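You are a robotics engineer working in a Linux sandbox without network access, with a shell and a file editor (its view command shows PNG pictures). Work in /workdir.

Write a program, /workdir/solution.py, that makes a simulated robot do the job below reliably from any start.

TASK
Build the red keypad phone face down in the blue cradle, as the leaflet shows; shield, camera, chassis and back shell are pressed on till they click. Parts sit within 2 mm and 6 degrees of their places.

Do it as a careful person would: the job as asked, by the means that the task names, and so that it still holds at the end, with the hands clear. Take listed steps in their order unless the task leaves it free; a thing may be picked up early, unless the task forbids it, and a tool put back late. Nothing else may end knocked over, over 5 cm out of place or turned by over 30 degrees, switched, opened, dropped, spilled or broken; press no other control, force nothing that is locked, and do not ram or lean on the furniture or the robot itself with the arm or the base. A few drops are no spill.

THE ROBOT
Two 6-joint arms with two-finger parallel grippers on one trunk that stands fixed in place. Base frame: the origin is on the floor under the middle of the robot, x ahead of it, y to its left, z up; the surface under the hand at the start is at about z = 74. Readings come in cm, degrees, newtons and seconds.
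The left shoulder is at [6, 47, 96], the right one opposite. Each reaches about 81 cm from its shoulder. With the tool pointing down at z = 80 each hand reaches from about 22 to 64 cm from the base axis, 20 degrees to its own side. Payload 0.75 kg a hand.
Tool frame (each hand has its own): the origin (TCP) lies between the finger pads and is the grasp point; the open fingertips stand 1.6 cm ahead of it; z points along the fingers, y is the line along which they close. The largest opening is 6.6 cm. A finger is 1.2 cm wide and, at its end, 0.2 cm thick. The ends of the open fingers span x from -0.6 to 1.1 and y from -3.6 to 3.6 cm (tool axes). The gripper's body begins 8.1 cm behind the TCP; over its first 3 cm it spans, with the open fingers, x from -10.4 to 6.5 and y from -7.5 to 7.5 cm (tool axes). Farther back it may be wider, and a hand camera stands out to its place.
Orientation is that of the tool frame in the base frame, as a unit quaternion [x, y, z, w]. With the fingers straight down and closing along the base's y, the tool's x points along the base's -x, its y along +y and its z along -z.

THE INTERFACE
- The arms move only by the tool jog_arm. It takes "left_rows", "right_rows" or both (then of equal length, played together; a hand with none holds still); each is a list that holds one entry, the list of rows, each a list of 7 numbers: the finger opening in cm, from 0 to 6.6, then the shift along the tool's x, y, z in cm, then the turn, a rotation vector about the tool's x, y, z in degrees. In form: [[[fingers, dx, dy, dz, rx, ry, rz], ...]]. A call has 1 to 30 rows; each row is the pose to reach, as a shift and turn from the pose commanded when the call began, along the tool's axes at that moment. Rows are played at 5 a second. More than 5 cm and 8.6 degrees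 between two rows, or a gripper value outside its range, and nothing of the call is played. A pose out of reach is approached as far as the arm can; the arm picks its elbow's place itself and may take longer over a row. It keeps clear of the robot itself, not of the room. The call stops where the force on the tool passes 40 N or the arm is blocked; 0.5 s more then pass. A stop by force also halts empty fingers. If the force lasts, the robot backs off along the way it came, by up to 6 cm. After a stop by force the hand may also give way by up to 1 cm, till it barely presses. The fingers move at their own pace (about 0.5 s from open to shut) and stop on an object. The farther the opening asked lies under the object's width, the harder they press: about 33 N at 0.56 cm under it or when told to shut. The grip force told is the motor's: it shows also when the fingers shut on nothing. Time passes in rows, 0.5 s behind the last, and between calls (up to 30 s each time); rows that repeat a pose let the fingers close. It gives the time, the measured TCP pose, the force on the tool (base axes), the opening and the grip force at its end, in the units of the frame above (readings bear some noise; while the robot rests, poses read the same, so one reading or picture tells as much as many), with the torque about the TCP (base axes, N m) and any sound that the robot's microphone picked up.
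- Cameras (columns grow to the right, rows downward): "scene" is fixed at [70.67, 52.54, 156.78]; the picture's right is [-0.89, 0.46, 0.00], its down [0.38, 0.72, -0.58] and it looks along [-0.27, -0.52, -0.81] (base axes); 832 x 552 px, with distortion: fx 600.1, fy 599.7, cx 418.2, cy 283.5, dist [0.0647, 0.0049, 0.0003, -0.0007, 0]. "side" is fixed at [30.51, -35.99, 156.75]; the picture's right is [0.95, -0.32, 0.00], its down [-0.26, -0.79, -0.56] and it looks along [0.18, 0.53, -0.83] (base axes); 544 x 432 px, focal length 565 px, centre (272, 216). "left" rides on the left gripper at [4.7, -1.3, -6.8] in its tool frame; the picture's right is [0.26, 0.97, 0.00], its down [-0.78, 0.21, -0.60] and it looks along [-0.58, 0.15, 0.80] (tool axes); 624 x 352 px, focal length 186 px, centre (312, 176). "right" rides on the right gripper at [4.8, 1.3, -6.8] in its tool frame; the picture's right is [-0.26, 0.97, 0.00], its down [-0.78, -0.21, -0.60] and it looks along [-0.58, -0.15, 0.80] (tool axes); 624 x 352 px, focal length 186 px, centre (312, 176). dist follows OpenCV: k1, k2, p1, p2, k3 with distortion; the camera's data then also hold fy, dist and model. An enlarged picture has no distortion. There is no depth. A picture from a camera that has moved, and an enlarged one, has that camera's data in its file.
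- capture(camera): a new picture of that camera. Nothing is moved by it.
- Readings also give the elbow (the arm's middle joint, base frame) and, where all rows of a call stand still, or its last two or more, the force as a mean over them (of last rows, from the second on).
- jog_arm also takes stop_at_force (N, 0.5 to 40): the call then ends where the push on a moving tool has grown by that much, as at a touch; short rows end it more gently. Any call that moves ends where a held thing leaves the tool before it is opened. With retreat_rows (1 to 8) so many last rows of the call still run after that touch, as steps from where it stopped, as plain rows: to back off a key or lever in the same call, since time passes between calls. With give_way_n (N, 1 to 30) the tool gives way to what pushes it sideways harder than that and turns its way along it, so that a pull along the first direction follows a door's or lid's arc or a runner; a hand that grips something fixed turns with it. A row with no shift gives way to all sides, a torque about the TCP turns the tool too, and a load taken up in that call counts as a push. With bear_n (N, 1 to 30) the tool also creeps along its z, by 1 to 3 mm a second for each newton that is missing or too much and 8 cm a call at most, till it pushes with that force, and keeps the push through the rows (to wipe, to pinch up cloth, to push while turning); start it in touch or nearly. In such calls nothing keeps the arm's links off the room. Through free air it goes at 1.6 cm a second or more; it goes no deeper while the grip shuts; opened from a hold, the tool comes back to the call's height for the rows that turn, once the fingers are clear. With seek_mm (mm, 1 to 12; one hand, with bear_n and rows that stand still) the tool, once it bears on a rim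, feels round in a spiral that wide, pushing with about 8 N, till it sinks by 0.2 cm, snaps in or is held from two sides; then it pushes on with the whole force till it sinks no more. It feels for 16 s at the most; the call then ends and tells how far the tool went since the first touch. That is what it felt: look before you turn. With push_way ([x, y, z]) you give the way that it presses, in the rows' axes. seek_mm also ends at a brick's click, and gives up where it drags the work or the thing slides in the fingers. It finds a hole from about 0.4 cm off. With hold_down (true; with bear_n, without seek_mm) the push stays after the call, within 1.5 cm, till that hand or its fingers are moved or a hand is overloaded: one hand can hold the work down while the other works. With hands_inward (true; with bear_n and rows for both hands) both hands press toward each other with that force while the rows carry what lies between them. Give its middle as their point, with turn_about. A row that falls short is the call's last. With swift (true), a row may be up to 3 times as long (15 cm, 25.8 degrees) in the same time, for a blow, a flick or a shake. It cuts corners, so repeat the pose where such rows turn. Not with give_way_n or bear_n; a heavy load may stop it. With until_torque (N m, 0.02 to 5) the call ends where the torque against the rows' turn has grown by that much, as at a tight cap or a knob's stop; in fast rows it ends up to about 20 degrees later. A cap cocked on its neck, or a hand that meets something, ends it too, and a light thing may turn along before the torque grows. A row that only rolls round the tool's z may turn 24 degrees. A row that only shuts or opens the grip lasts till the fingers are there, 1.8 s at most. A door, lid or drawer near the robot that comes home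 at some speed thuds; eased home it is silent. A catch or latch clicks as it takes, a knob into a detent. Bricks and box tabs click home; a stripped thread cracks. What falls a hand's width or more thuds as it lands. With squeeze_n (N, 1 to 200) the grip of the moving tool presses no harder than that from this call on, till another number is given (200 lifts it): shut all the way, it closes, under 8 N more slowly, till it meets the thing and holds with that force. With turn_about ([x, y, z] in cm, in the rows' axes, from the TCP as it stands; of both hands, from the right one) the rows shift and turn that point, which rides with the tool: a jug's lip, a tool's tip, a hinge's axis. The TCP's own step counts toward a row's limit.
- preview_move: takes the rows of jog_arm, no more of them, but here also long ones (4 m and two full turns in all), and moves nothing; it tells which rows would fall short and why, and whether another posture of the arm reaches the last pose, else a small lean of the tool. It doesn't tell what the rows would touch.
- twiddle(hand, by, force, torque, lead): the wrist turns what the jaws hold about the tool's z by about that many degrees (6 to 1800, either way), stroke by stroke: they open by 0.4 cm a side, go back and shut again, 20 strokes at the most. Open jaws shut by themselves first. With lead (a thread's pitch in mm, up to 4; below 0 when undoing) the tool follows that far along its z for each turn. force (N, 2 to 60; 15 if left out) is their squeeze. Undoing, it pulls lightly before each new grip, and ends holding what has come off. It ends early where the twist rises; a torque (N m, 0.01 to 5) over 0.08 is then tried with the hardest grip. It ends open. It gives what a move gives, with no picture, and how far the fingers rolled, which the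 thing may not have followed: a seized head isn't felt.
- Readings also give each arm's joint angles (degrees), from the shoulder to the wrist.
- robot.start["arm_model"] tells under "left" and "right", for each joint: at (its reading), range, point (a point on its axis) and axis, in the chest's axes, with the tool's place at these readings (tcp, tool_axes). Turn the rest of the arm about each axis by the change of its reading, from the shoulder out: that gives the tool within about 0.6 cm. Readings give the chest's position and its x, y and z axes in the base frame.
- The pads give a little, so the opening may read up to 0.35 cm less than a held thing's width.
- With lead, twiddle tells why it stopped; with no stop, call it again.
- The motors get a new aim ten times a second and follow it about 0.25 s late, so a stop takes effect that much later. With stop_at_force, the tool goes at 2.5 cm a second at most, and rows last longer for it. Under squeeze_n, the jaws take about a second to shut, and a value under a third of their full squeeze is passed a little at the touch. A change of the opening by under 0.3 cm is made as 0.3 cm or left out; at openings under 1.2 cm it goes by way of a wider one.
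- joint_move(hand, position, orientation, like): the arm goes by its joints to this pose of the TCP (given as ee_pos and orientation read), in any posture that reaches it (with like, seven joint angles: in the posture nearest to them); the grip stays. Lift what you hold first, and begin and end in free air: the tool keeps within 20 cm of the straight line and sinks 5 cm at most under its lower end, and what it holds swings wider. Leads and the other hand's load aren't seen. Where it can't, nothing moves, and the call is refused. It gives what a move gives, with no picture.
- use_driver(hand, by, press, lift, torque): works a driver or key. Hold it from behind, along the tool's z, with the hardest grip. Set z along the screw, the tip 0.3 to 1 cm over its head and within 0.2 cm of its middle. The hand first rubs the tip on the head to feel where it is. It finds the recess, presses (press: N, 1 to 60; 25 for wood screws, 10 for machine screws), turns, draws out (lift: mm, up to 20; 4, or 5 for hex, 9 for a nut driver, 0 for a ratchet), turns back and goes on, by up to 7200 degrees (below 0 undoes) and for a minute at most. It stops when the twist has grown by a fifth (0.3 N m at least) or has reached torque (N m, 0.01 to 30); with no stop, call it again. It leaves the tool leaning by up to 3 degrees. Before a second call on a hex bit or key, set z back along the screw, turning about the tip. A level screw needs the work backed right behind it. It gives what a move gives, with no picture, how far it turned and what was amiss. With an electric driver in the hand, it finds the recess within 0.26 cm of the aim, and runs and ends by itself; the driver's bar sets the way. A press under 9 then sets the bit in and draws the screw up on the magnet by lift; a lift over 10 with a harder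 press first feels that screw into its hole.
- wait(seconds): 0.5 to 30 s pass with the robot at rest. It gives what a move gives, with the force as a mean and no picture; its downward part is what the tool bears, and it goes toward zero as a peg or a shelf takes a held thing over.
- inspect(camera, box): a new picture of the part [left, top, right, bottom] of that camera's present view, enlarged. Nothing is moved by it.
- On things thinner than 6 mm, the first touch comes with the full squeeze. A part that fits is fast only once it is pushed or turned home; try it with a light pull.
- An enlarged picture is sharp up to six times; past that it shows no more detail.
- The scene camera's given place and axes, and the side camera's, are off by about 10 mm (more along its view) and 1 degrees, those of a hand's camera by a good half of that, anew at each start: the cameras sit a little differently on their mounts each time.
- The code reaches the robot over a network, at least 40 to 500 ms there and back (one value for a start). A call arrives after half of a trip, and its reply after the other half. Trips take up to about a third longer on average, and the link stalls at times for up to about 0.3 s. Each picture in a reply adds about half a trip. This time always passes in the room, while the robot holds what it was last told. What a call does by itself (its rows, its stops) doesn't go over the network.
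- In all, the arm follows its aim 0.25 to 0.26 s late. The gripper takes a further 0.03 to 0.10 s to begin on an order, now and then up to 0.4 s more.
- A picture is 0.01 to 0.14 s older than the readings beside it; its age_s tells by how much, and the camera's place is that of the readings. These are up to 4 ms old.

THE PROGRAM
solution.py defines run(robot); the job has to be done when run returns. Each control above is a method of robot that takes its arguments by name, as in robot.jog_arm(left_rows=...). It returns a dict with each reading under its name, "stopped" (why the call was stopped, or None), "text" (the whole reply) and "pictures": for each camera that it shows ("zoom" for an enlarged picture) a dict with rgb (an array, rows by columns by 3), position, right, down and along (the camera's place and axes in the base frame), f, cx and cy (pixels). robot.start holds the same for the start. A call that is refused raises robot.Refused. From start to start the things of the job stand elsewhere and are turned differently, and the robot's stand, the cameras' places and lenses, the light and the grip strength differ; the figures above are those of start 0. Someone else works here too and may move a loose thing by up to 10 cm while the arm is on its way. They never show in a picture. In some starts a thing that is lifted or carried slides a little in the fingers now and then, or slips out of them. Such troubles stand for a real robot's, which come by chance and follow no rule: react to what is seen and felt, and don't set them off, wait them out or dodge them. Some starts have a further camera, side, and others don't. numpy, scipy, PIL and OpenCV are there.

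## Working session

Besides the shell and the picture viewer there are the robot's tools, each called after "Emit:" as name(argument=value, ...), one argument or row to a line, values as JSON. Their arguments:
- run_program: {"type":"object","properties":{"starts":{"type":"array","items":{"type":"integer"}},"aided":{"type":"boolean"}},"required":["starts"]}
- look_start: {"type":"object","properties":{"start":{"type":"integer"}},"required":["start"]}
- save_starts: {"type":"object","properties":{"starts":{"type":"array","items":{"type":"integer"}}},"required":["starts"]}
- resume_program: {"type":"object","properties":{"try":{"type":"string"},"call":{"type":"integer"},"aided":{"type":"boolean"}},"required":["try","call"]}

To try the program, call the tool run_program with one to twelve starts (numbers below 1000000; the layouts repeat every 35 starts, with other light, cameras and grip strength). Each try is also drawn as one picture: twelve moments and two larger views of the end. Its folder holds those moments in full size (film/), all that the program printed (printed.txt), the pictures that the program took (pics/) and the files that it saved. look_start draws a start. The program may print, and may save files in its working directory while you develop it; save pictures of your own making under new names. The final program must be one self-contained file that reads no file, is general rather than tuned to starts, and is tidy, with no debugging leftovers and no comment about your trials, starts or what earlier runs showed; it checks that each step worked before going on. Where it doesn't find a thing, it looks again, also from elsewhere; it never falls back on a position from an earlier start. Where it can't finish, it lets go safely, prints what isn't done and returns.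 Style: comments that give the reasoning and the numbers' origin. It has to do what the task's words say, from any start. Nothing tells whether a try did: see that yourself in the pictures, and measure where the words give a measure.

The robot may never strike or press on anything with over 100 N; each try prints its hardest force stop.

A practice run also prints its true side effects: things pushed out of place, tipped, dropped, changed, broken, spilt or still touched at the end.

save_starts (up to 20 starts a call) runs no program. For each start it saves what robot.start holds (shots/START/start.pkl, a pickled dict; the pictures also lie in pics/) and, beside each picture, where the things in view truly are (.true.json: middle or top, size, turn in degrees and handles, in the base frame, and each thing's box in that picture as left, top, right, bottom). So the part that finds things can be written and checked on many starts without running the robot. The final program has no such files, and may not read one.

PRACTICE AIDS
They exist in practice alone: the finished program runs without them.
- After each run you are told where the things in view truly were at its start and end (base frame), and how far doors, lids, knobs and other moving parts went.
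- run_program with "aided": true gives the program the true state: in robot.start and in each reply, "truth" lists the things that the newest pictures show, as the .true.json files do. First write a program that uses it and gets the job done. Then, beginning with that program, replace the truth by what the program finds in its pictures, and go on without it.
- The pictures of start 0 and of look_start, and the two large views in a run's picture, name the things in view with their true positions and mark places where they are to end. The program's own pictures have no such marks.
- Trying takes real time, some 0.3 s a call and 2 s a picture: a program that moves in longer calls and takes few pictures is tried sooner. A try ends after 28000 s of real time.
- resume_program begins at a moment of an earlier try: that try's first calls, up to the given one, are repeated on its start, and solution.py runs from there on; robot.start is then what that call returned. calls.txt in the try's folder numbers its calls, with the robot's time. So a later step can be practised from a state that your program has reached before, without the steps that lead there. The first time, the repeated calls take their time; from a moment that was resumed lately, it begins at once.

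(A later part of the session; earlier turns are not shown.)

```bash
cd /workdir; cat src/b_models.py src/e_space.py
```

```text
from a_geometry import *

# ------------------------------------------------------------------ models
# Sizes are in cm, measured in enlarged hand-camera pictures from several sides. Each part's origin is under
# its middle, with x toward the phone's top. The scene's origin is on the table under the cradle's middle.

# Colour of a level face in the usual light, and how far its brightness may stray (metal mirrors the room).
PAINTS = {
    "table": ((151, 152, 147), 0.35), "mat": ((128, 150, 165), 0.3), "blue": ((52, 81, 140), 0.3),
    "red": ((137, 47, 42), 0.3), "green": ((48, 85, 55), 0.3), "grey": ((75, 77, 79), 0.3),
    "black": ((33, 33, 33), 0.45), "chip": ((38, 39, 39), 0.4), "key": ((59, 60, 60), 0.4),
    "finger": ((38, 38, 38), 0.5), "white": ((203, 200, 190), 0.3), "label": ((187, 185, 180), 0.3),
    "yellow": ((187, 156, 32), 0.3), "gold": ((168, 123, 45), 0.35), "orange": ((163, 119, 16), 0.4),
    "brass": ((142, 106, 39), 0.6), "steel": ((135, 134, 127), 0.7), "guide": ((108, 110, 108), 0.6),
    "glass": ((69, 84, 94), 0.4), "scarlet": ((157, 44, 38), 0.3), "leaf": ((41, 115, 55), 0.3),
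    "azure": ((47, 89, 164), 0.35), "hole": ((50, 58, 65), 0.8), "lens": ((33, 33, 37), 0.7)}
SIDES = (1, -1)
MAT, STAND, FILM = 0.4, 1.1, 0.003
# The low blocks on the mats that the parts are laid out on: x, y, length, width.
STANDS = {"housing": (6.5, 10.0, 12.6, 4.2), "display": (-6.0, 26.8, 5.2, 2.8), "keypad": (-6.0, 10.0, 4.4, 3.2),
          "earpiece": (-6.0, 20.75, 1.1, 0.7), "microphone": (-6.0, -18.45, 0.9, 0.7), "board": (6.5, -10.0, 11.6, 3.5),
          "shield": (-6.0, -13.35, 2.0, 1.4), "camera": (4.55, -26.25, 1.4, 0.7), "buzzer": (-6.0, -8.25, 1.4, 0.7),
          "chassis": (6.5, 19.0, 12.6, 4.2), "loudspeaker": (4.5, 26.8, 2.2, 0.8), "lamp": (-6.0, 16.05, 1.4, 0.7),
          "battery": (-6.0, -24.2, 5.6, 2.4), "shell": (6.5, -19.0, 12.6, 4.2)}


def block(x, y, long, wide, bottom, top, paint, corner=0, **more):
    return prism(oblong(x, y, long, wide, corner), bottom, top, paint, **more)


def disc(x, y, across, bottom, top, paint, **more):
    return prism(circle(x, y, across), bottom, top, paint, **more)


def patch(x, y, long, wide, height, paint, **more):
    return marking(oblong(x, y, long, wide), height, paint, **more)


def spot(x, y, across, height, paint, **more):
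    return marking(circle(x, y, across), height, paint, **more)


def frame(outer, inner, bottom, top, paint, **more):
    """A wall between two outlines, as convex pieces."""
    return [prism(np.array([outer[k - 1], outer[k], inner[k], inner[k - 1]]), bottom, top, paint, **more)
            for k in range(len(outer))]


def fence(x, y, long, wide, bottom, top, paint, thick=0.16):
    return frame(oblong(x, y, long + 2 * thick, wide + 2 * thick), oblong(x, y, long, wide), bottom, top, paint, trust=0.3)


def ring(x, y, across, bottom, top, paint):
    return frame(circle(x, y, across + 0.32), circle(x, y, across), bottom, top, paint, trust=0.3)


def bench():
    top = 1.374
    solids = [block(0, 0, 16.364, 8.750, 0, top, "blue", 0.572),
              marking(np.array([[8.079, 0], [7.130, 0.921], [7.128, -0.915]]), top, "white")]
    for a in SIDES:
        solids += [block(a * 6.515, 0, 0.491, 3.203, top, top + 0.362, "guide", trust=0.1),
                   block(1.983, a * 18.215, 23.562, 23.569, 0, MAT, "mat", 0.796),
                   disc(-1.295, a * 7.402, 0.568, MAT, MAT + 0.065, "steel"),
                   disc(12.838, a * 29.041, 0.567, MAT, MAT + 0.067, "steel")]
        for b in SIDES:
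            solids += [block(a * 4.613, b * 3.025, 1.211, 0.456, top, top + 0.357, "guide", trust=0.1),
                       disc(a * 7.427, b * 3.601, 0.561, top, top + 0.094, "steel")]
    return solids + [block(*stand, MAT, STAND, "mat", trust=0.15) for stand in STANDS.values()]


def housing():
    floor = 0.134
    return [*frame(oblong(0, 0, 12.4, 5.4, 0.687), oblong(0, 0, 12.0, 5.0, 0.5), 0, 0.347, "red"),
            *frame(oblong(0, 0, 12.0, 5.0), oblong(-2.901, 0, 3.796, 3.998), 0, floor, "red"),
            patch(2.002, 0, 4.473, 3.484, floor, "glass", trust=0.3),
            *fence(2.008, 0, 5.1, 4.1, floor, floor + 0.2, "red"),
            *fence(5.282, 0, 1.0, 1.9, floor, floor + 0.2, "red"),
            *fence(-5.570, 0, 0.8, 1.3, floor, floor + 0.2, "red"),
            *[patch(5.304, 0.201 * k, 0.403, 0.101, floor, "key") for k in range(-2, 3)],
            spot(-5.592, 0, 0.1, floor, "key"),
            *[solid for x, y in ((5.398, 1.915), (-5.401, 1.824)) for solid in (
                disc(x, y, 0.596, floor, 0.594, "red", trust=0.3),
                prism(circle(x, y, 0.34), 0.6, 1.0, "red", circle(x, y, 0.15), trust=0.1))],
            *[block(a * 4.850, b * 2.448, 0.6, 0.16, floor, 0.586, "red", trust=0.1) for a in SIDES for b in SIDES],
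            *[block(a * 5.949, -1.300, 0.16, 0.5, floor, 0.597, "red", trust=0.1) for a in SIDES]]


def display():
    top = 0.407
    return [block(0, 0, 5.0, 4.0, 0, top, "steel"), patch(-1.85, 0, 1.3, 2.202, top, "orange"),
            patch(0.997, 0, 1.205, 2.605, top, "label", trust=0.3)]


def keypad():
    top, dots = 0.556, {(2, 1): "scarlet", (2, -1): "leaf"}
    return [block(0, 0, 4.2, 4.4, 0.173, top, "white"), block(0, 0, 3.7, 3.9, 0, 0.15, "key", trust=0),
            *[spot(0.753 * i, 1.302 * j, 0.398, top, dots.get((i, j), "key")) for i in range(-2, 3) for j in (-1, 0, 1)]]


def earpiece():
    top = 0.392
    return [block(0, 0, 0.891, 1.787, 0, top, "black"), patch(0, 0, 0.617, 0.914, top, "steel"),
            *[patch(0, a * 0.682, 0.618, 0.178, top, "gold") for a in SIDES]]


def microphone():
    top = 0.380
    return [block(0, 0, 0.693, 1.192, 0, top, "azure"), spot(0, 0, 0.436, top, "gold")]


def board():
    top = 0.091
    holes = ((5.425, 1.915), (-5.405, 1.811))
    return [block(0, 0, 11.4, 4.7, 0, top, "green"),
            *[solid for x, y in holes for solid in (spot(x, y, 0.600, top, "gold"), spot(x, y, 0.38, top + FILM, "hole", trust=0))],
            *fence(4.826, 0.0, 1.273, 1.280, top, top + 0.178, "black"),
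            *ring(-4.705, -1.298, 1.275, top, top + 0.170, "black"),
            prism(oblong(-2.789, 0, 1.472, 2.276), top, top + 0.238, "chip", oblong(-2.833, 0, 1.355, 2.125)),
            block(0.707, 0, 2.627, 1.817, top, top + 0.352, "steel", trust=0.5),
            block(-5.435, 0, 0.545, 0.749, top, top + 0.301, "steel", trust=0.3),
            block(3.215, -0.894, 0.390, 1.193, top, top + 0.312, "black", trust=0.3),
            *[patch(3.159, -0.897 + 0.351 * k, 0.336, 0.225, top + 0.341, "gold", trust=0.5) for k in (-1, 0, 1)]]


def shield():
    top = 0.363
    return [block(0, 0, 1.787, 2.594, 0, top, "steel"),
            *[spot(a * 0.501, 0.601 * k, 0.104, top, "black") for a in SIDES for k in (-1.5, -0.5, 0.5, 1.5)]]


def camera():
    body, top = 0.539, 0.975
    return [block(0, 0, 1.185, 1.186, 0, body, "black"), disc(0, 0, 0.807, body, top - 0.1, "black"),
            disc(0, 0, 0.681, top - 0.1, top, "black", trust=0.3), spot(0, 0, 0.668, top, "steel", trust=0.5),
            spot(0, 0, 0.492, top + FILM, "lens", trust=0.5)]


def buzzer():
    top = 0.324
    return [disc(0, 0, 1.164, 0, top, "brass"), spot(0, 0, 0.827, top, "chip")]


def chassis():
    top = 0.924
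    return [block(0, 0, 12.4, 5.4, 0, top, "grey", 0.689), patch(4.809, 0, 1.494, 1.496, top, "hole", trust=0.3),
            patch(0.208, 0, 3.612, 3.010, top, "label"),
            *[patch(2.965, -0.853 + 0.351 * k, 0.315, 0.213, top, "gold") for k in (-1, 0, 1)],
            *fence(0.408, 0, 5.5, 3.7, top, top + 0.127, "grey"),
            *ring(4.704, 1.612, 1.3, top, top + 0.181, "grey"), *ring(-4.293, 0, 2.1, top, top + 0.172, "grey"),
            *[block(x, a * 2.45, 0.6, 0.15, top, top + 0.2, "grey", trust=0.1) for x in (3.42, -4.02) for a in SIDES]]


def loudspeaker():
    top = 0.488
    return [disc(0, 0, 1.981, 0, top, "black"), spot(0, 0, 1.251, top, "steel")]


def lamp():
    top = 0.534
    return [disc(0, 0, 1.182, 0, top, "white"), spot(0, 0, 0.476, top, "yellow")]


def battery():
    top = 0.524
    return [block(0, 0, 5.4, 3.6, 0, top, "yellow"), patch(2.452, 0, 0.396, 3.510, top, "chip"),
            patch(-1.983, 0, 0.802, 2.757, top, "label"),
            *[patch(2.517, -0.845 + 0.353 * k, 0.363, 0.226, top + FILM, "gold", trust=0.5) for k in (-1, 0, 1)]]


def shell():
    top = 0.750
    return [block(0, 0, 12.4, 5.4, 0, top, "red", 0.700), spot(4.732, 1.615, 0.741, top, "label"),
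            spot(4.827, 0, 1.119, top, "steel"), spot(4.818, 0, 0.841, top + FILM, "chip"),
            *[patch(-4.300 + 0.302 * k, 0, 0.100, wide, top, "key") for k, wide in zip(range(-2, 3), (1.0, 1.6, 1.8, 1.6, 1.0))]]


def finger(side=1):
    """The finger on that side of the tool's y axis, in the tool's frame, with the jaws shut."""
    def section(z):
        back = 1.587 - z
        far, near = -0.187 - 0.361 * back, 0.821 + 0.199 * back
        inner, outer = -0.005 + 0.100 * back, 0.165 + 0.439 * back
        return np.array([[far, side * inner, z], [near, side * inner, z], [near, side * outer, z], [far, side * outer, z]])
    return [Solid(section(-2.5), section(1.602), "finger"), Solid(section(-6.0), section(-2.5), "finger", trust=0)]
from a_geometry import *
from b_models import *
from c_vision import *
from d_arm import *

# ------------------------------------------------------- parts and free space


class Part(Thing):
    """A part of the phone. seat is its place in the frame of its host; it looks the same every period degrees."""

    def __init__(self, build, host, seat, period=360, clicks=False, hollow=False, body=None):
        x, y = STANDS[build.__name__][:2]
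        super().__init__(build.__name__, build(), shift(x, y, STAND))
        self.host, self.seat, self.period, self.clicks = host, shift(*seat), period, clicks
        self.body = body or self.solids[0]  # what the fingers may grip
        self.known, self.grip, self.spread = False, None, spread(np.ones(6))
        self._sample_faces()
        # Points that may touch a support. A hollow part rests on its rim alone.
        step = max(0.15, self.size[0] / 60)
        outline = cv2.convexHull(self.corners[:, :2].astype(np.float32))[:, 0]
        rim = np.vstack([np.linspace(a, b, int(length(b - a) / step) + 1, False) for a, b in zip(outline, np.roll(outline, 1, 0))])
        upper = self.body.corners[:, 2].max()
        sole = self.points[(self.normals[:, 2] < -0.9) & (not hollow)]
        crown = self.points[self.points[:, 2] > upper - 0.01]
        self.feet = np.vstack([np.c_[rim, np.full(len(rim), z)] for z in (0, upper)] + [sole[::2], crown[::4]])

    def _sample_faces(self):
        """Evenly spread points on the outside, with paint and normal, found by rays from six sides."""
        self.step = np.sqrt(self.size[0] * self.size[1] / np.clip(25 * self.size[0] * self.size[1], 110, 300))
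        found, alone = [], [Thing("", self.solids)]
        for axis in range(3):
            counts = [1 if k == axis else max(2, round(self.size[k] / self.step)) for k in range(3)]
            grid = lattice(*[(np.arange(n) + 0.5) / n - 0.5 for n in counts]) * self.size + self.middle
            area = np.prod(self.size) / self.size[axis] / len(grid)
            for side in SIDES:
                eye = self.middle + 1000 * side * np.eye(3)[axis]
                hits = Hits(alone, pose(place=eye), grid - eye)
                good = (hits.thing == 0) & (hits.normal[:, axis] * side > 0.7)
                points = eye + hits.depth[good, None] * (grid - eye)[good]
                found.append((points, hits.normal[good], hits.paint[good], area / np.abs(hits.normal[good, axis])))
        self.points, self.normals, self.paints, self.areas = map(np.concatenate, zip(*found))

    def twin(self, T, like):
        """Of the poses that look like T, the one turned least from another pose."""
        turned = heading(inverse(T) @ like)
        return T @ spin(2, np.round(turned / self.period) * self.period if self.period else turned)

    def goal(self):
        return self.host.pose @ self.seat

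    def offers(self):
        """Poses, relative to the goal, in which the part may be offered to its place, and the cost of each. A round
        part may have any heading. A small one may go in with one edge first, which lets the hand lean farther."""
        if not self.period:
            return spin(2, np.arange(0, 360, 20)), np.zeros(18)
        slants = [np.eye(4)] + [spin(axis, degrees) for axis in (0, 1) for degrees in (-9, -5, 5, 9) if self.size[0] < 1.5]
        slants = np.array(slants)
        return shift(0, 0, -carry(slants, self.corners)[..., 2].min(1)) @ slants, (tilt(slants) / 4) ** 2


def kit():
    """The bench, and the parts in the order of the leaflet."""
    cradle = Thing("bench", bench())
    front = Part(housing, cradle, (0, 0, 1.374), body=block(0, 0, 12.4, 5.4, 0, 0.35, "red", 0.7))
    # The board is only 1 mm thick: the fingertips must reach down past its edge.
    main = Part(board, front, (0, 0, 0.6), body=block(0, 0, 11.4, 4.7, -0.3, 0.09, "green"))
    inner = Part(chassis, front, (0, 0, 0.35), clicks=True, hollow=True)
    return cradle, [
        front, Part(display, front, (2.0, 0, 0.135)), Part(keypad, front, (-2.9, 0, 0)),
        Part(earpiece, front, (5.29, 0, 0.135), 180), Part(microphone, front, (-5.58, 0, 0.135), 180), main,
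        Part(shield, main, (-2.8, 0, 0.09), 180, clicks=True, hollow=True), Part(camera, main, (4.81, 0, 0.09), 90, clicks=True),
        Part(buzzer, main, (-4.7, -1.3, 0.09), 0), inner, Part(loudspeaker, inner, (-4.3, 0, 0.92), 0),
        Part(lamp, inner, (4.7, 1.6, 0.92), 0), Part(battery, inner, (0.41, 0, 0.92)),
        Part(shell, inner, (0, 0, 0.92), clicks=True, hollow=True)]


class Relief:
    """The height of things over the table, on a grid. margin widens them (or narrows them, if negative)."""

    CELL, CORNER, SHAPE = 0.05, np.array([-25.0, -42.0]), (1000, 1680)
    # Room that is not ours: the neighbouring kits, one with a tall column, and the leaflet, which leans back.
    KEEP_OUT = [block(2, 38.5, 24, 14, 0, 3, "table"), block(2, -38.5, 24, 14, 0, 5.5, "table"),
                block(10.5, -36.8, 5, 4, 0, 19, "table"), *[block(26 + k, 0, 20, 90, 0, 2 * k + 1, "table") for k in range(9)]]

    def __init__(self, things, margin=0.0):
        self.map = np.zeros(self.SHAPE, np.float32)
        bodies = [solid.corners for solid in self.KEEP_OUT]
        bodies += [carry(thing.pose, solid.corners) for thing in things for solid in thing.solids if not solid.flat]
        for corners in sorted(bodies, key=lambda corners: corners[:, 2].max()):
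            outline = np.rint(16 * (corners[:, 1::-1] - self.CORNER[::-1]) / self.CELL).astype(np.int32)
            cv2.fillConvexPoly(self.map, cv2.convexHull(outline), float(corners[:, 2].max()), shift=4)
        square = np.ones((2 * round(abs(margin) / self.CELL) + 1,) * 2, np.uint8)
        self.map = (cv2.dilate if margin > 0 else cv2.erode)(self.map, square)

    def at(self, points):
        cells = np.clip(((points[..., :2] - self.CORNER) / self.CELL + 0.5).astype(int), 0, np.array(self.SHAPE) - 1)
        return self.map[cells[..., 0], cells[..., 1]]

    def depth(self, poses, points):
        """For each pose, how far its deepest point lies below the relief; negative if all are clear of it."""
        flat = poses.reshape(-1, 4, 4)
        batches = (carry(flat[k:k + 500], points) for k in range(0, len(flat), 500))
        return np.concatenate([(self.at(p) - p[..., 2]).max(-1) for p in batches]).reshape(poses.shape[:-2])

    def rest(self, part, poses, slack):
        """The poses let down till the part touches, and how far its middle then lies within the points of touch."""
        feet = carry(poses, part.feet)
        sunk = self.at(feet) - feet[..., 2]
        deepest = sunk.max(-1)
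        ways = spin(2, np.arange(0, 360, 30))[:, :2, 0]
        reach = (feet[..., :2] - carry(poses, part.middle)[..., None, :2]).astype(np.float32) @ ways.T.astype(np.float32)
        reach[sunk < deepest[..., None] - slack] = -9
        return shift(0, 0, deepest) @ poses, reach.max(-2).min(-1)


def finger_points(*gaps):
    """Points round both fingers, closer toward the tips, in the tool's frame."""
    low, high = finger()[0].corners.reshape(2, 4, 3)
    rings = []
    for back in (0, 0.15, 0.35, 0.6, 0.9, 1.3, 1.8, 2.4, 3.2, 4.1):
        corners = high + (low - high) * back / (high[0, 2] - low[0, 2])
        rings += [np.linspace(a, b, int(length(b - a) / (0.13 + 0.3 * back)) + 1, False) for a, b in zip(corners, np.roll(corners, 1, 0))]
    return np.vstack([(np.vstack(rings) + [0, gap / 2, 0]) * [1, side, 1] for gap in gaps for side in SIDES])


# The rest of the hand: the fingers' roots and rail, the holder that stands out on one side, the camera on the other,
# and the wrist. The outer sizes are those of the robot's description.
BODY_POINTS = np.vstack([lattice([-2.7, 0, 2.7], np.linspace(-7.5, 7.5, 8), [-5.5, -8.1, -11.0]),
                         lattice([-10.4, -8.2, -6.0], [-2.6, 0, 2.6], [-8.1, -11.0, -13.0]),
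                         lattice([4.3, 6.5], [-2.4, 0, 2.4], [-6.0, -8.1]), lattice([-4, 4], [-4, 4], [-14, -17, -20, -23])])
```

```bash
cd /workdir; cat src/d_arm.py
```

```text
from a_geometry import *
from c_vision import *

# --------------------------------------------------------------------- arm

MOVING = [0, 1, 3, 4, 5, 6]  # the third of the seven joints is locked
# Friction: a joint stands still while its command minus its angle lies in a band, and creeps toward the band's
# middle meanwhile. Middle and half width in degrees, creep time in seconds; from logs of small moves in free air.
BAND_MIDDLE = np.array([0.0, -1.38, -0.3, -0.05, -0.03, 0.0])
BAND_HALF = np.array([0.19, 1.13, 0.5, 0.13, 0.28, 0.22])
CREEP_TIME = np.array([9.0, 36.0, 8.0, 40.0, 11.0, 15.0])
OPEN = 6.6
TIP = np.array([0.3, 0.0, 1.6])  # between the fingertips, in the tool's frame


class Linkage:
    """Kinematics of one arm in the base frame: waist, shoulder, elbow and a three-axis wrist."""

    def __init__(self, start, hand):
        model = start["arm_model"][hand]
        points = np.array(model["point"])
        self.shoulder = points[1] + start["chest position"]
        upper = points[3] - points[1]
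        self.upper, self.fore, self.hand = length(upper), length(points[5] - points[3]), length(model["tcp"] - points[5])
        # The upper arm is cranked: it leans forward by this much at a reading of zero.
        forward = np.cross(model["axis"][1], UP)
        self.crank = np.degrees(np.arctan2(upper @ forward, upper[2])) - model["at"][1]
        mirror = np.sign(model["axis"][0][2])
        self.signs = np.array([mirror, 1, 1, mirror, 1, mirror])
        self.limits = np.array(model["range"])[MOVING]

    def forward(self, joints):
        a = np.moveaxis(joints * self.signs, -1, 0)
        return (pose(place=self.shoulder) @ spin(2, a[0]) @ spin(1, a[1] + self.crank) @ shift(0, 0, self.upper)
                @ spin(1, a[2] - self.crank) @ shift(0, 0, self.fore)
                @ spin(2, a[3]) @ spin(1, a[4]) @ shift(0, 0, self.hand) @ spin(2, a[5]))

    def backward(self, T):
        """Joint angles with the elbow up and the wrist bent down; a pose out of reach gives a straight arm."""
        wrist = T[..., :3, 3] - self.hand * T[..., :3, 2] - self.shoulder
        waist = np.degrees(np.arctan2(wrist[..., 1], wrist[..., 0]))
        bend = np.arccos(np.clip((length(wrist) ** 2 - self.upper ** 2 - self.fore ** 2) / (2 * self.upper * self.fore), -1, 1))
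        lean = angle(wrist, UP) - np.degrees(np.arctan2(self.fore * np.sin(bend), self.upper + self.fore * np.cos(bend)))
        bend = np.degrees(bend)
        M = inverse(spin(2, waist) @ spin(1, lean + bend)) @ T
        wrist_angles = np.degrees([np.arctan2(M[..., 1, 2], M[..., 0, 2]), np.arccos(np.clip(M[..., 2, 2], -1, 1)),
                                   np.arctan2(M[..., 2, 1], -M[..., 2, 0])])
        return np.stack([waist, lean - self.crank, bend + self.crank, *wrist_angles], -1) * self.signs

    def room(self, joints):
        """Degrees left before a joint's limit, a nearly straight elbow or a nearly straight wrist."""
        to_limit = np.minimum(joints - self.limits[:, 0], self.limits[:, 1] - joints).min(-1)
        return np.minimum(to_limit, np.minimum((joints[..., 2] - self.crank - 18) / 2, joints[..., 4] - 15))


class Arm:
    """One arm: where its tool truly is in the scene, learnt from its camera, and how to bring it somewhere."""

    # Errors to be learnt: the scene's pose in the base frame, joint zeros, sag of the joints under their load,
    # and a fixed error of the tool's frame. Their usual sizes come from fits to many views.
    DOUBT = np.r_[10, 10, 1, 0.7, 0.7, 8, np.full(6, 3.0), np.full(3, 0.7), np.full(3, 0.1), np.full(3, 0.4)]
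    UNEXPLAINED = np.r_[np.full(3, 0.03), np.full(3, 0.08)]

    def __init__(self, robot, hand):
        self.robot, self.hand, self.linkage = robot, hand, Linkage(robot.start, hand)
        self.side = np.sign(self.linkage.shoulder[1])
        self.take(robot.start)
        self.command, self.opening = self.linkage.forward(self.joints), OPEN
        self.read_mount = inverse(self.command) @ Picture(robot.start["pictures"][hand]).read_pose
        self.mount = self.read_mount
        self.band = BAND_MIDDLE.copy()
        self.base, self.errors, self.error_spread = np.eye(4), np.zeros(len(self.DOUBT)), spread(self.DOUBT)
        self.fixes, self.leftover = [], np.zeros(6)
        self.fingers = [Thing("finger", finger(side)) for side in SIDES]
        self.held = None

    # ---- where the tool is

    def take(self, reply):
        self.reply = reply
        read = pose(Rotation.from_quat(reply[self.hand + "_orientation"]).as_matrix(), reply[self.hand + "_ee_pos"])
        self.joints, self.gap = self.linkage.backward(read), reply[self.hand + "_finger_gap"]

    def _sagged(self, joints, errors):
        """True joint angles: the zeros are off, and shoulder, elbow and wrist yield with their level lever."""
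        linkage, true = self.linkage, joints + errors[..., 6:12]
        upper = np.sin(np.radians(joints[..., 1] + linkage.crank))
        fore = np.sin(np.radians(joints[..., 1] + joints[..., 2]))
        hand = np.sin(np.radians(joints[..., 1] + joints[..., 2] + joints[..., 4] * np.cos(np.radians(joints[..., 3]))))
        true[..., [1, 2, 4]] += errors[..., 12:15] * vector(upper + fore + 0.3 * hand, fore + 0.3 * hand, hand)
        return true

    def _ends(self, errors):
        return inverse(nudged(self.base, errors[..., :6])), nudged(np.eye(4), errors[..., 15:])

    def _model(self, joints, errors):
        before, after = self._ends(errors)
        return before @ self.linkage.forward(self._sagged(joints, errors)) @ after

    def _sensitivity(self, joints):
        """The modelled tool poses and their derivatives by the errors."""
        tools = self._model(joints[..., None, :], self.errors + 1e-3 * np.eye(len(self.errors) + 1, len(self.errors), -1))
        return tools[..., 0, :, :], np.swapaxes(difference(tools[..., 1:, :, :], tools[..., :1, :, :]), -1, -2) / 1e-3

    def _nearness(self, joints):
        """What the model left unexplained at the last fix still holds close to that posture."""
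        return np.exp(-length(joints - self.fixes[-1][0]) / 25) if self.fixes else np.zeros(np.shape(joints)[:-1])

    def tool_at(self, joints):
        return nudged(self._model(joints, self.errors), self._nearness(joints)[..., None] * self.leftover)

    def joints_for(self, tools):
        before, after = self._ends(self.errors)
        true = self.linkage.backward(inverse(before) @ tools @ inverse(after))
        true = self.linkage.backward(
            inverse(before) @ nudged(tools, -self._nearness(true - self.errors[6:12])[..., None] * self.leftover) @ inverse(after))
        joints = true
        for _ in range(3):
            joints = joints + true - self._sagged(joints, self.errors)
        return joints

    def room(self, tools):
        """Degrees that the joints have to spare at these tool poses; negative where they are out of reach."""
        joints = self.joints_for(tools)
        true_bend = self._sagged(joints, self.errors)[..., 2] - self.linkage.crank
        return np.minimum(self.linkage.room(joints), (true_bend - 18) / 2)

    @property
    def tool(self):
        return self.tool_at(self.joints)

    def tool_spread(self):
        slopes = self._sensitivity(self.joints)[1]
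        return slopes @ self.error_spread @ slopes.T + spread(self.UNEXPLAINED * (2.5 - self._nearness(self.joints)))

    def learn(self, tool):
        """Note where the tool was seen to be, and fit the errors to all such fixes."""
        # Fixes from nearly the same posture share their error, so the newest stands for them all.
        self.fixes = [fix for fix in self.fixes if length(fix[0] - self.joints) > 6] + [(self.joints, tool)]
        joints, seen = map(np.array, zip(*self.fixes))
        for _ in range(3):
            tools, slopes = self._sensitivity(joints)
            misses = difference(seen, tools) / self.UNEXPLAINED
            weights = 1 / np.sqrt(1 + np.mean(misses ** 2, 1) / 100)[:, None]
            rows = (slopes * (weights / self.UNEXPLAINED)[..., None]).reshape(-1, len(self.errors))
            self.error_spread = np.linalg.inv(rows.T @ rows + spread(1 / self.DOUBT))
            self.errors = self.errors + self.error_spread @ (rows.T @ (misses * weights).ravel() - self.errors / self.DOUBT ** 2)
        self.leftover = difference(tool, self._model(self.joints, self.errors))

    # ---- pictures

    def picture(self, point=None, across=None):
        """A new picture: the whole view, or an enlargement that is so many cm high at a point of the tool's frame."""
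        if point is None:
            shot = self.robot.capture(camera=self.hand)["pictures"][self.hand]
        else:
            whole = Picture(self.robot.start["pictures"][self.hand])
            seen = carry(inverse(self.mount), point)
            half = whole.size / 2 * np.clip(across * whole.f / seen[2] / whole.size[1], 1 / 6, 1)
            middle = np.clip(whole.pixels(seen), half, whole.size - half)
            box = np.rint(np.r_[middle - half, middle + half]).astype(int).tolist()
            shot = self.robot.inspect(camera=self.hand, box=box)["pictures"]["zoom"]
        picture = Picture(shot)
        picture.joints = self.joints = self.linkage.backward(picture.read_pose @ inverse(self.read_mount))
        return picture

    def riders(self, tool):
        """The fingers and what they hold, posed for this pose of the tool."""
        for thing, side in zip(self.fingers, SIDES):
            thing.pose = tool @ shift(0, side * self.gap / 2, 0)
        if self.held:
            self.held.pose = tool @ self.held.grip
        return self.fingers + [self.held] * bool(self.held)

    # ---- moving

    def jog(self, commands, **options):
        """Play poses of the base frame as rows. False if the call was stopped."""
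        for first in range(0, len(commands), 30):
            batch = commands[first:first + 30]
            rows = difference(inverse(self.command) @ batch, np.eye(4))
            rows = np.c_[np.full(len(rows), self.opening), rows].tolist()
            self.take(self.robot.jog_arm(**{self.hand + "_rows": [rows]}, **options))
            # After a stop the robot commands the pose that it has got to.
            self.command = self.linkage.forward(self.joints) if self.reply["stopped"] else batch[-1]
            if self.reply["stopped"]:
                return False
        return True

    def jump(self, tool):
        """A move by the joints, high in free air, to a pose of the base frame."""
        self.take(self.robot.joint_move(
            hand=self.hand, position=tool[:3, 3].tolist(), orientation=Rotation.from_matrix(tool[:3, :3]).as_quat().tolist(),
            like=np.insert(self.linkage.backward(tool), 2, 0).tolist()))
        self.command, self.band = tool, BAND_MIDDLE.copy()

    def grip(self, opening, rows=1, **options):
        self.opening = float(np.clip(opening, 0, OPEN))
        return self.jog(np.array([self.command] * rows), **options)

    def _note_bands(self, before):
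        """A joint that has just moved stands at an edge of its band, which tells where the band now lies."""
        lag, moved = self.linkage.backward(self.command) - self.joints, self.joints - before
        sliding = np.abs(moved) > 0.15
        # In the half second before the reading, the joint has crept a little way into the band.
        self.band += 0.6 * sliding * (lag - np.sign(moved) * BAND_HALF * np.exp(-0.5 / CREEP_TIME) - self.band)
        self.band = np.clip(self.band, lag - BAND_HALF, lag + BAND_HALF)

    def follow(self, path, pace=2.5, **options):
        """Go through joint angles, at pace cm a row. Each command leads by the band, so all joints set off together."""
        path = np.vstack([self.joints, path])
        steps = np.abs(difference(self.linkage.forward(path[1:]), self.linkage.forward(path[:-1])))
        cost = np.r_[0, np.cumsum(np.maximum(length(steps[:, :3]) / pace, length(steps[:, 3:]) / 6) + 1e-6)]
        # The first rows take up the bands, and the last ones slow down.
        marks = np.r_[0, 0, np.arange(0.4, cost[-1] - 0.5), max(cost[-1] - 0.25, cost[-1] * 0.7), cost[-1]]
        rows = np.array([np.interp(marks, cost, joint) for joint in path.T]).T
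        ways = np.diff(rows[1:], axis=0)
        leads = np.clip(ways[np.clip(np.arange(len(rows)) - 2, 0, None)] / 0.03, -1, 1)
        commands = rows + self.band + leads * BAND_HALF
        commands[0] = (commands[1] + self.linkage.backward(self.command)) / 2
        poses = [self.command]
        for goal in self.linkage.forward(commands):
            step = difference(goal, poses[-1])
            pieces = int(max(length(step[:3]) / 4.5, length(step[3:]) / 8)) + 1
            poses += list(nudged(poses[-1], np.outer(np.arange(1, pieces + 1) / pieces, step)))
        done = self.jog(np.array(poses[1:]), **options)
        if done:
            self._note_bands(rows[max(len(rows) - 3, 0)])
        return done

    def straight(self, tool, pace=0.8, **options):
        """A straight move of the tool to a pose of the scene."""
        start = self.tool
        return self.follow(self.joints_for(nudged(start, np.outer(np.linspace(0.1, 1, 10), difference(tool, start)))), pace, **options)

    def edge(self, point, goal, touching=False):
        """A fine move that brings a point of the tool's frame to a goal. The command is only shifted, since the robot
        plays turns with an error of about 0.3 degrees; the shift allows for the joints that will stick."""
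        before, commanded = self.joints, self.linkage.backward(self.command)
        probes = 0.01 * np.eye(6)
        tools = self.tool_at(np.vstack([before, before + probes]))
        here = carry(tools, point)
        point_slopes, turn_slopes = (here[1:] - here[0]) / 0.01, difference(tools[1:], tools[0])[:, 3:] / 0.01
        command_slopes = (self.linkage.backward(nudged(self.command, probes[:3])) - commanded) / 0.01
        # The bands are known only roughly: prefer a shift that does well for several guesses of them.
        middles = self.band + BAND_HALF * 0.15 * np.vstack([np.eye(6), -np.eye(6)])[:, None]

        def merit(shifts):
            free = commanded + shifts @ command_slopes - middles - before
            moved = free - np.clip(free, -BAND_HALF, BAND_HALF) * np.exp(-0.8 / CREEP_TIME)
            miss = (here[0] + moved @ point_slopes - goal) * [1, 1, 0.6]
            return -np.mean(length(miss) ** 2 + (0.04 * length(moved @ turn_slopes)) ** 2, 0) - (0.01 * length(shifts)) ** 2

        way = self.base[:3, :3] @ (goal - here[0])
        step = max((climb(merit, way, spread([size] * 3), 9) for size in (0.1, 0.3, 1.0)), key=lambda found: found[1])[0]
        pieces = int(length(step) / 0.25) + 1
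        done = self.jog(nudged(self.command, np.outer(np.arange(1, pieces + 1) / pieces, np.r_[step, 0, 0, 0])))
        if done and not touching:
            self._note_bands(before)
        return done
```

```bash
cd /workdir; cat src/f_scene.py
```

```text
from e_space import *

# ---------------------------------------------------------------- the scene


def misfit(seen, expected, slack):
    """How badly seen tones fit the expected ones, up to 4 (a different thing). Shade can darken anything."""
    off = seen - expected
    bright = off[..., 0] / np.where(off[..., 0] < 0, slack + 0.15, 0.7 * slack)
    return np.minimum(0.5 * bright ** 2 + 0.5 * (off[..., 1] ** 2 + off[..., 2] ** 2) / 0.13 ** 2, 4)


def weigh(offsets, matches, expected, deviation):
    """Blend the candidates of each edge near its expected offset: the offset, and how sure it is."""
    weights = matches * np.exp(-0.5 * ((offsets - expected[:, None]) / np.reshape(deviation, (-1, 1))) ** 2)
    total = weights.sum(1)
    return (weights * offsets).sum(1) / np.maximum(total, 1e-9), total / (total + 0.15)


def on_bench(points):
    return (points[..., 0] > -24) & (points[..., 0] < 15.5) & (np.abs(points[..., 1]) < 31.5)


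class Backdrop:
    """What a picture should show of the known things, set against what it does show."""

    STEP = 4

    def __init__(self, picture, camera, things):
        self.picture, self.camera = picture, camera
        shape = picture.size[::-1] // self.STEP
        rays = picture.rays(lattice(*map(np.arange, shape))[:, ::-1] * self.STEP + (self.STEP - 1) / 2)
        hits = Hits(things, camera, rays)
        downward = np.maximum(-rays @ camera[2, :3], 1e-3)
        depth = np.minimum(hits.depth, camera[2, 3] / downward)
        self.points, self.expected = carry(camera, rays * depth[:, None]), hits.tones
        # The fingers are bulkier than their model toward their roots.
        fingers = (hits.paint == PAINT_NAMES.index("finger")).reshape(shape).astype(np.uint8)
        roots = cv2.dilate(fingers * (depth.reshape(shape) < 5), np.ones((11, 11), np.uint8))
        self.open = (fingers | roots).ravel() == 0
        self.usable = self.open & on_bench(self.points)
        coarse = tones(cv2.resize(picture.soft, shape[::-1], interpolation=cv2.INTER_AREA)).reshape(-1, 3)
        # Exposure and colour cast: the common offset of all tones.
        cast = np.median((coarse - hits.tones)[self.usable], 0) if self.usable.any() else 0
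        self.seen = tones(picture.soft) - np.float32(cast)
        expected, slack, self.depth, self.valid = (
            np.repeat(np.repeat(layer.reshape(*shape, *layer.shape[1:]), self.STEP, 0), self.STEP, 1).astype(np.float32)
            for layer in (hits.tones, PAINT_SLACK[hits.paint], np.where(self.open, depth, 0), self.usable))
        # The model's edges may lie a few pixels off, so the best of the nearby tones counts.
        moves = [(0, 0), (0, 3), (0, -3), (3, 0), (-3, 0)]
        self.strange = np.min([misfit(self.seen, np.roll(expected, m, (0, 1)), np.roll(slack, m, (0, 1))) for m in moves], 0)
        self.layers = np.dstack([self.seen, self.strange])

    def _lookup(self, image, pixels):
        pixels = pixels.astype(np.float32)
        return cv2.remap(image, pixels[..., 0], pixels[..., 1], cv2.INTER_LINEAR)

    def likeness(self, blur):
        """A function that tells, for camera poses, how well the picture correlates with the model."""
        chosen = DICE.permutation(np.flatnonzero(self.usable))[:700]
        points, expected = self.points[chosen], self.expected[chosen]
        mask = (self.depth > 0).astype(np.float32)[..., None]
        image = cv2.GaussianBlur(np.dstack([self.seen * mask, mask]), (0, 0), blur)

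        def score(cameras):
            found = self._lookup(image, self.picture.pixels(carry(inverse(cameras), points)))
            weight = found[..., 3:] + 1e-4
            a, b = (t - np.sum(weight * t, 1, keepdims=True) / weight.sum(1, keepdims=True) for t in (found[..., :3] / weight, expected))
            ab, aa, bb = (np.sum(weight * t, (1, 2)) for t in (a * b, a * a, b * b))
            return ab / np.sqrt(aa * bb + 1e-9) * weight.mean((1, 2)) ** 0.3
        return score

    def spots(self, part):
        """Places where something of the part's colours and size lies that the model doesn't explain, best first."""
        shares = np.bincount(part.paints, part.areas * (1 + 2 * (part.normals[:, 2] > 0.9)))
        paints = np.flatnonzero(shares > 0.05 * shares.sum())
        fits = np.min([misfit(self.seen, PAINT_TONES[k], PAINT_SLACK[k]) for k in paints], 0)
        gain = np.maximum(self.strange - fits, 0) * self.valid
        across = np.sqrt(part.size[0] * part.size[1]) * self.picture.f / np.percentile(self.depth[self.valid > 0], 30)
        response = cv2.GaussianBlur(gain, (0, 0), 0.35 * across) - cv2.GaussianBlur(gain, (0, 0), 0.9 * across)
        peaks = (response == cv2.dilate(response, np.ones((int(across) + 1,) * 2, np.uint8))) & (response > 0.1) & (self.valid > 0)
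        rows, columns = np.nonzero(peaks)
        points = carry(self.camera, self.picture.rays(np.c_[columns, rows]) * self.depth[rows, columns, None])
        return points[np.argsort(-response[rows, columns] / (1 + length(points - part.centre()) / 25))]

    def support(self, part, poses):
        """For poses of a part: how much better the picture is explained with it there, per area of the part."""
        views = inverse(self.camera) @ poses
        points = carry(views, part.points)
        normals = part.normals @ np.swapaxes(views[..., :3, :3], -1, -2)
        pixels = self.picture.pixels(points)
        found = self._lookup(self.layers, pixels)
        shown = self._lookup(self.depth, pixels) > points[..., 2] - 0.4
        expected = shaded(np.broadcast_to(part.paints, shown.shape), poses[..., 2, :3] @ part.normals.T)
        gain = found[..., 3] - misfit(found[..., :3], expected, PAINT_SLACK[part.paints])
        # The share of the picture that each point stands for, scaled to the distance of the first pose.
        areas = part.areas * np.maximum(-np.sum(normals * points, -1), 0) * points[0, :, 2].mean() ** 2 / points[..., 2] ** 3
        return np.sum(gain * areas * shown, -1) / (part.size[0] * part.size[1])

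    def resting(self, part, spot, relief):
        """The likeliest ways for the part to lie near a spot, as (support, pose, whether it lies flat on a face)."""
        def judge(poses, flat):
            poses, margin = relief.rest(part, poses, 0.03 if flat else 0.1)
            # A part stays only where its middle is over the points that it touches.
            return self.support(part, np.vstack([anchor[None], poses]))[1:] - 2 * np.clip(-0.1 - margin, 0, 0.5), poses

        reach, centred = 0.12 * part.size[0] + 0.08, shift(*-part.middle)
        middle = spot + unit(self.camera[:3, 3] - spot) * part.size[2]
        anchor, count = pose(place=middle) @ centred, 400
        leaning = spin(0, DICE.uniform(10, 70, 2 * count)) @ spin(2, DICE.uniform(0, 360, 2 * count))
        kinds = [(np.eye(4), True, 0), (spin(0, 180), True, 0.25), (leaning, False, 0.15)]
        if part.size[0] < 3:
            kinds.append((spin(0, 90) @ spin(2, 90 * DICE.integers(4, size=count)), True, 0.15))
        found = []
        for attitude, flat, oddness in kinds:
            draws = max(count, np.size(attitude) // 16)
            seeds = pose(place=middle + DICE.normal(0, reach, (draws, 3))) @ spin(2, DICE.uniform(0, 360, draws)) @ attitude @ centred
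            values, seeds = judge(seeds, flat)
            for _ in range(2):
                seed = seeds[values.argmax()]
                doubt = spread(reach / 2, reach / 2, 0, [0, 0] if flat else [10, 10], 10)
                about = carry(seed, part.middle)
                step, value = climb(lambda steps: judge(nudged(seed, steps, about), flat)[0], np.zeros(6), doubt, 6, 120)
                found.append((value - oddness, judge(nudged(seed, step[None], about), flat)[1][0], flat))
                values[length(difference(seeds, seed)[:, 3:]) < 60] = -9
        return sorted(found, key=lambda entry: -entry[0])


class Scene:
    """Where the parts are, kept up to date from the hand cameras."""

    # Between two looks a part near the hand may have been nudged; this also lets the nearest view outweigh older ones.
    DRIFT = spread(0.03, 0.03, 0.005, 0.1, 0.1, 0.4)
    LYING = spread(0.1, 0.1, 0.015, 0.3, 0.3, 3)
    LOOSE = spread(0.1, 0.1, 0.1, 5, 5, 5)

    def __init__(self):
        self.bench, self.parts = kit()
        self.shares = {}

    def things(self, *but):
        return [self.bench] + [part for part in self.parts if part.known and part.grip is None and part not in but]

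    def backdrop(self, arm, picture, tool, *but):
        riders = [thing for thing in arm.riders(tool) if thing not in but]
        return Backdrop(picture, tool @ arm.mount, self.things(*but) + riders)

    def align(self, arm, picture, tool, doubt):
        """A rough pose of the tool, from the match of the whole picture; for when the edges are too far off to pair."""
        for blur, draws in ((6, 900), (3, 300), (1.5, 300)):
            score, start = self.backdrop(arm, picture, tool).likeness(blur), tool
            step = climb(lambda steps: score(nudged(start, steps) @ arm.mount), np.zeros(6), doubt, 7, draws)[0]
            tool = nudged(start, step)
            doubt = np.linalg.inv(np.linalg.inv(doubt) + spread(1 / np.r_[np.full(3, 0.25 * blur), np.full(3, 0.4 * blur)]))
        return tool

    def fit(self, arm, pictures, tool, doubt):
        """Fit the tool's pose and the parts' poses to the edges in pictures from one place; the first is a whole view.
        Notes for each thing in view what share of its edges was found, and returns the tool's pose."""
        things = self.things() + arm.riders(tool)
        used = [k for k, thing in enumerate(things) if thing not in arm.fingers]
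        free = [thing for thing in things if isinstance(thing, Part)]
        column = {thing: slice(6 * k + 6, 6 * k + 12) for k, thing in enumerate(free)}
        covariance = np.zeros((6 * len(free) + 6,) * 2)
        covariance[:6, :6] = doubt
        for part in free:
            near = length(part.centre() - tool[:3, 3]) < 6 + part.size[0] / 2
            covariance[column[part], column[part]] = part.spread + self.DRIFT * (1 if near else 0.05)
        prior, gone = np.linalg.inv(covariance), np.zeros(len(covariance))
        # The arm creeps a little between the pictures.
        creeps = [inverse(arm.tool) @ arm.tool_at(picture.joints) for picture in pictures]
        for count in (1, len(pictures), len(pictures)):
            batches = []
            for picture, creep in zip(pictures[:count], creeps):
                arm.riders(tool @ creep)
                edges = Edges(picture, tool @ creep @ arm.mount, things, used)
                slopes = np.zeros((len(edges.thing), len(prior)))
                slopes[:, :6] = -edges.leverage(tool[:3, 3])
                for part in free:
                    own = edges.thing == things.index(part)
                    slopes[own, column[part]] = edges.leverage(part.pose[:3, 3])[own]
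                    slopes[own, :6] *= part is not arm.held
                deviation = np.clip(np.sqrt(np.sum(slopes @ covariance * slopes, 1)), 1.2, 9)
                offsets, matches = edges.search(int(2.5 * deviation.max(initial=1)))
                batches.append((slopes, offsets, matches, deviation, edges.weight, edges.thing))
            slopes, offsets, matches, deviation, trust, owner = map(np.concatenate, zip(*batches))
            step = np.zeros(len(prior))
            for narrowing in np.linspace(1, 0, 6):
                width = deviation ** narrowing
                targets, sure = weigh(offsets, matches, slopes @ step, width)
                # Neighbouring points share their errors, so each counts as a third.
                weighted = slopes.T * (sure * trust / (3 * width ** 2))
                covariance = np.linalg.inv(prior + weighted @ slopes)
                step = covariance @ (weighted @ targets - prior @ gone)
            gone += step
            arm.riders(tool)
            for part in free:
                part.pose = nudged(part.pose, step[column[part]])
            if arm.held:
                arm.held.grip = inverse(tool) @ arm.held.pose
            tool = nudged(tool, step[:6])
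            posterior, covariance = covariance, 4 * covariance
        arm.riders(tool)
        for part in free:
            part.spread = posterior[column[part], column[part]]
        totals, hits = (np.bincount(owner, weights, len(things)) for weights in (trust, trust * sure))
        self.shares = {thing: hit / total for thing, hit, total in zip(things, hits, totals) if total > 8}
        self.agreement = hits.sum() / (totals.sum() + 10)
        return tool

    def look(self, arm, point=None, across=None):
        """Take the whole view and, if wanted, an enlargement at a point of the scene; update the arm and the parts."""
        pictures = [arm.picture()]
        if point is not None:
            pictures.append(arm.picture(carry(inverse(arm.tool), point), across))
        tool, doubt = arm.tool, arm.tool_spread()
        poses = [(part, part.pose, part.grip, part.spread) for part in self.parts]
        rough = np.sqrt(np.diag(doubt)[:3].sum()) > 0.3
        for attempt in range(2):
            if rough or attempt:
                wide = doubt + attempt * spread(np.ones(3), np.full(3, 2))
                tool = self.fit(arm, pictures, self.align(arm, pictures[0], tool, wide), spread(np.full(3, 0.3), np.full(3, 0.8)))
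            else:
                tool = self.fit(arm, pictures, tool, doubt)
            if self.agreement > 0.45:
                arm.learn(tool)
                return pictures
            for part, *state in poses:
                part.pose, part.grip, part.spread = state
            tool = arm.tool
        return None

    def refind(self, arm, part, pictures):
        """Search close by for a part that has settled, or slid in the fingers, farther than its edges can be followed."""
        tool = arm.tool
        backdrop, about = self.backdrop(arm, pictures[-1], tool, part), part.centre()
        doubt = np.r_[np.full(3, 0.2), np.full(3, min(12, 25 / part.size[0]))]
        if part is arm.held:
            about, doubt = carry(tool, TIP), np.array([0.25, 0.02, 0.25, 1, 12, 1])
        axes = np.kron(np.eye(2), tool[:3, :3] if part is arm.held else np.eye(3))

        def merit(steps):
            poses = np.vstack([part.pose[None], nudged(part.pose, steps @ axes.T, about)])
            return backdrop.support(part, poses)[1:] - 0.03 * length(steps / doubt) ** 2

        part.pose = nudged(part.pose, axes @ climb(merit, np.zeros(6), spread(doubt), 9)[0], about)
        if part is arm.held:
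            part.grip = inverse(tool) @ part.pose
        part.spread = self.LOOSE / 2
        self.fit(arm, pictures, tool, arm.tool_spread())

    def find(self, arm, part, whole):
        """Search a whole view for a part that is not where it was thought to be, and check each candidate closely."""
        before, part.known = part.pose, False
        relief = Relief(self.things(), -0.05)
        for spot in self.backdrop(arm, whole, arm.tool_at(whole.joints)).spots(part)[:3]:
            close = arm.picture(carry(inverse(arm.tool), spot), 2 + 1.3 * part.size[0])
            value, found, flat = self.backdrop(arm, close, arm.tool).resting(part, spot, relief)[0]
            if value > 0.8:
                part.pose, part.known, part.spread = part.twin(found, before), True, self.LYING if flat else self.LOOSE
                self.fit(arm, [whole, close], arm.tool, arm.tool_spread())
                if self.shares.get(part, 0) > 0.5:
                    return True
                part.pose, part.known = before, False
        return False


def calibrate_mount(arm):
    """Find how the camera sits on the gripper, from pictures of the fingers at three openings."""
    views = []
    for opening in (1.5, 4.0, OPEN):
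        arm.grip(opening, 3)
        views += [(arm.gap, picture) for picture in (arm.picture(), arm.picture(TIP, 2 + opening / 2))]
    stated, best = arm.read_mount, (0, None)
    prior = spread(1 / np.r_[np.full(3, 0.7), np.full(3, 0.5)])
    # The camera is off most along its view, so the fit starts from several places on that line.
    for along in (0, -0.8, 0.8, -1.8, 1.8):
        mount = stated @ shift(0, 0, along)
        for reach, some in ((24, views[::2]), (10, views[::2]), (8, views), (3, views)):
            batches = []
            for arm.gap, picture in some:
                edges = Edges(picture, mount, arm.riders(np.eye(4)), [0, 1], 4)
                batches.append((-edges.leverage(mount[:3, 3]), *edges.search(reach), edges.weight))
            slopes, offsets, matches, trust = map(np.concatenate, zip(*batches))
            step = np.zeros(6)
            for width in np.geomspace(reach, max(0.9, reach / 6), 5):
                targets, sure = weigh(offsets, matches, slopes @ step, width)
                weighted = slopes.T * (sure * trust / (3 * width ** 2))
                step = np.linalg.solve(prior + weighted @ slopes, weighted @ targets - prior @ difference(mount, stated))
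            mount = nudged(mount, step)
        best = max(best, (np.sum(sure * trust) / trust.sum(), mount), key=lambda entry: entry[0])
    arm.gap, arm.mount = views[-1][0], best[1]
    return best[0]
```

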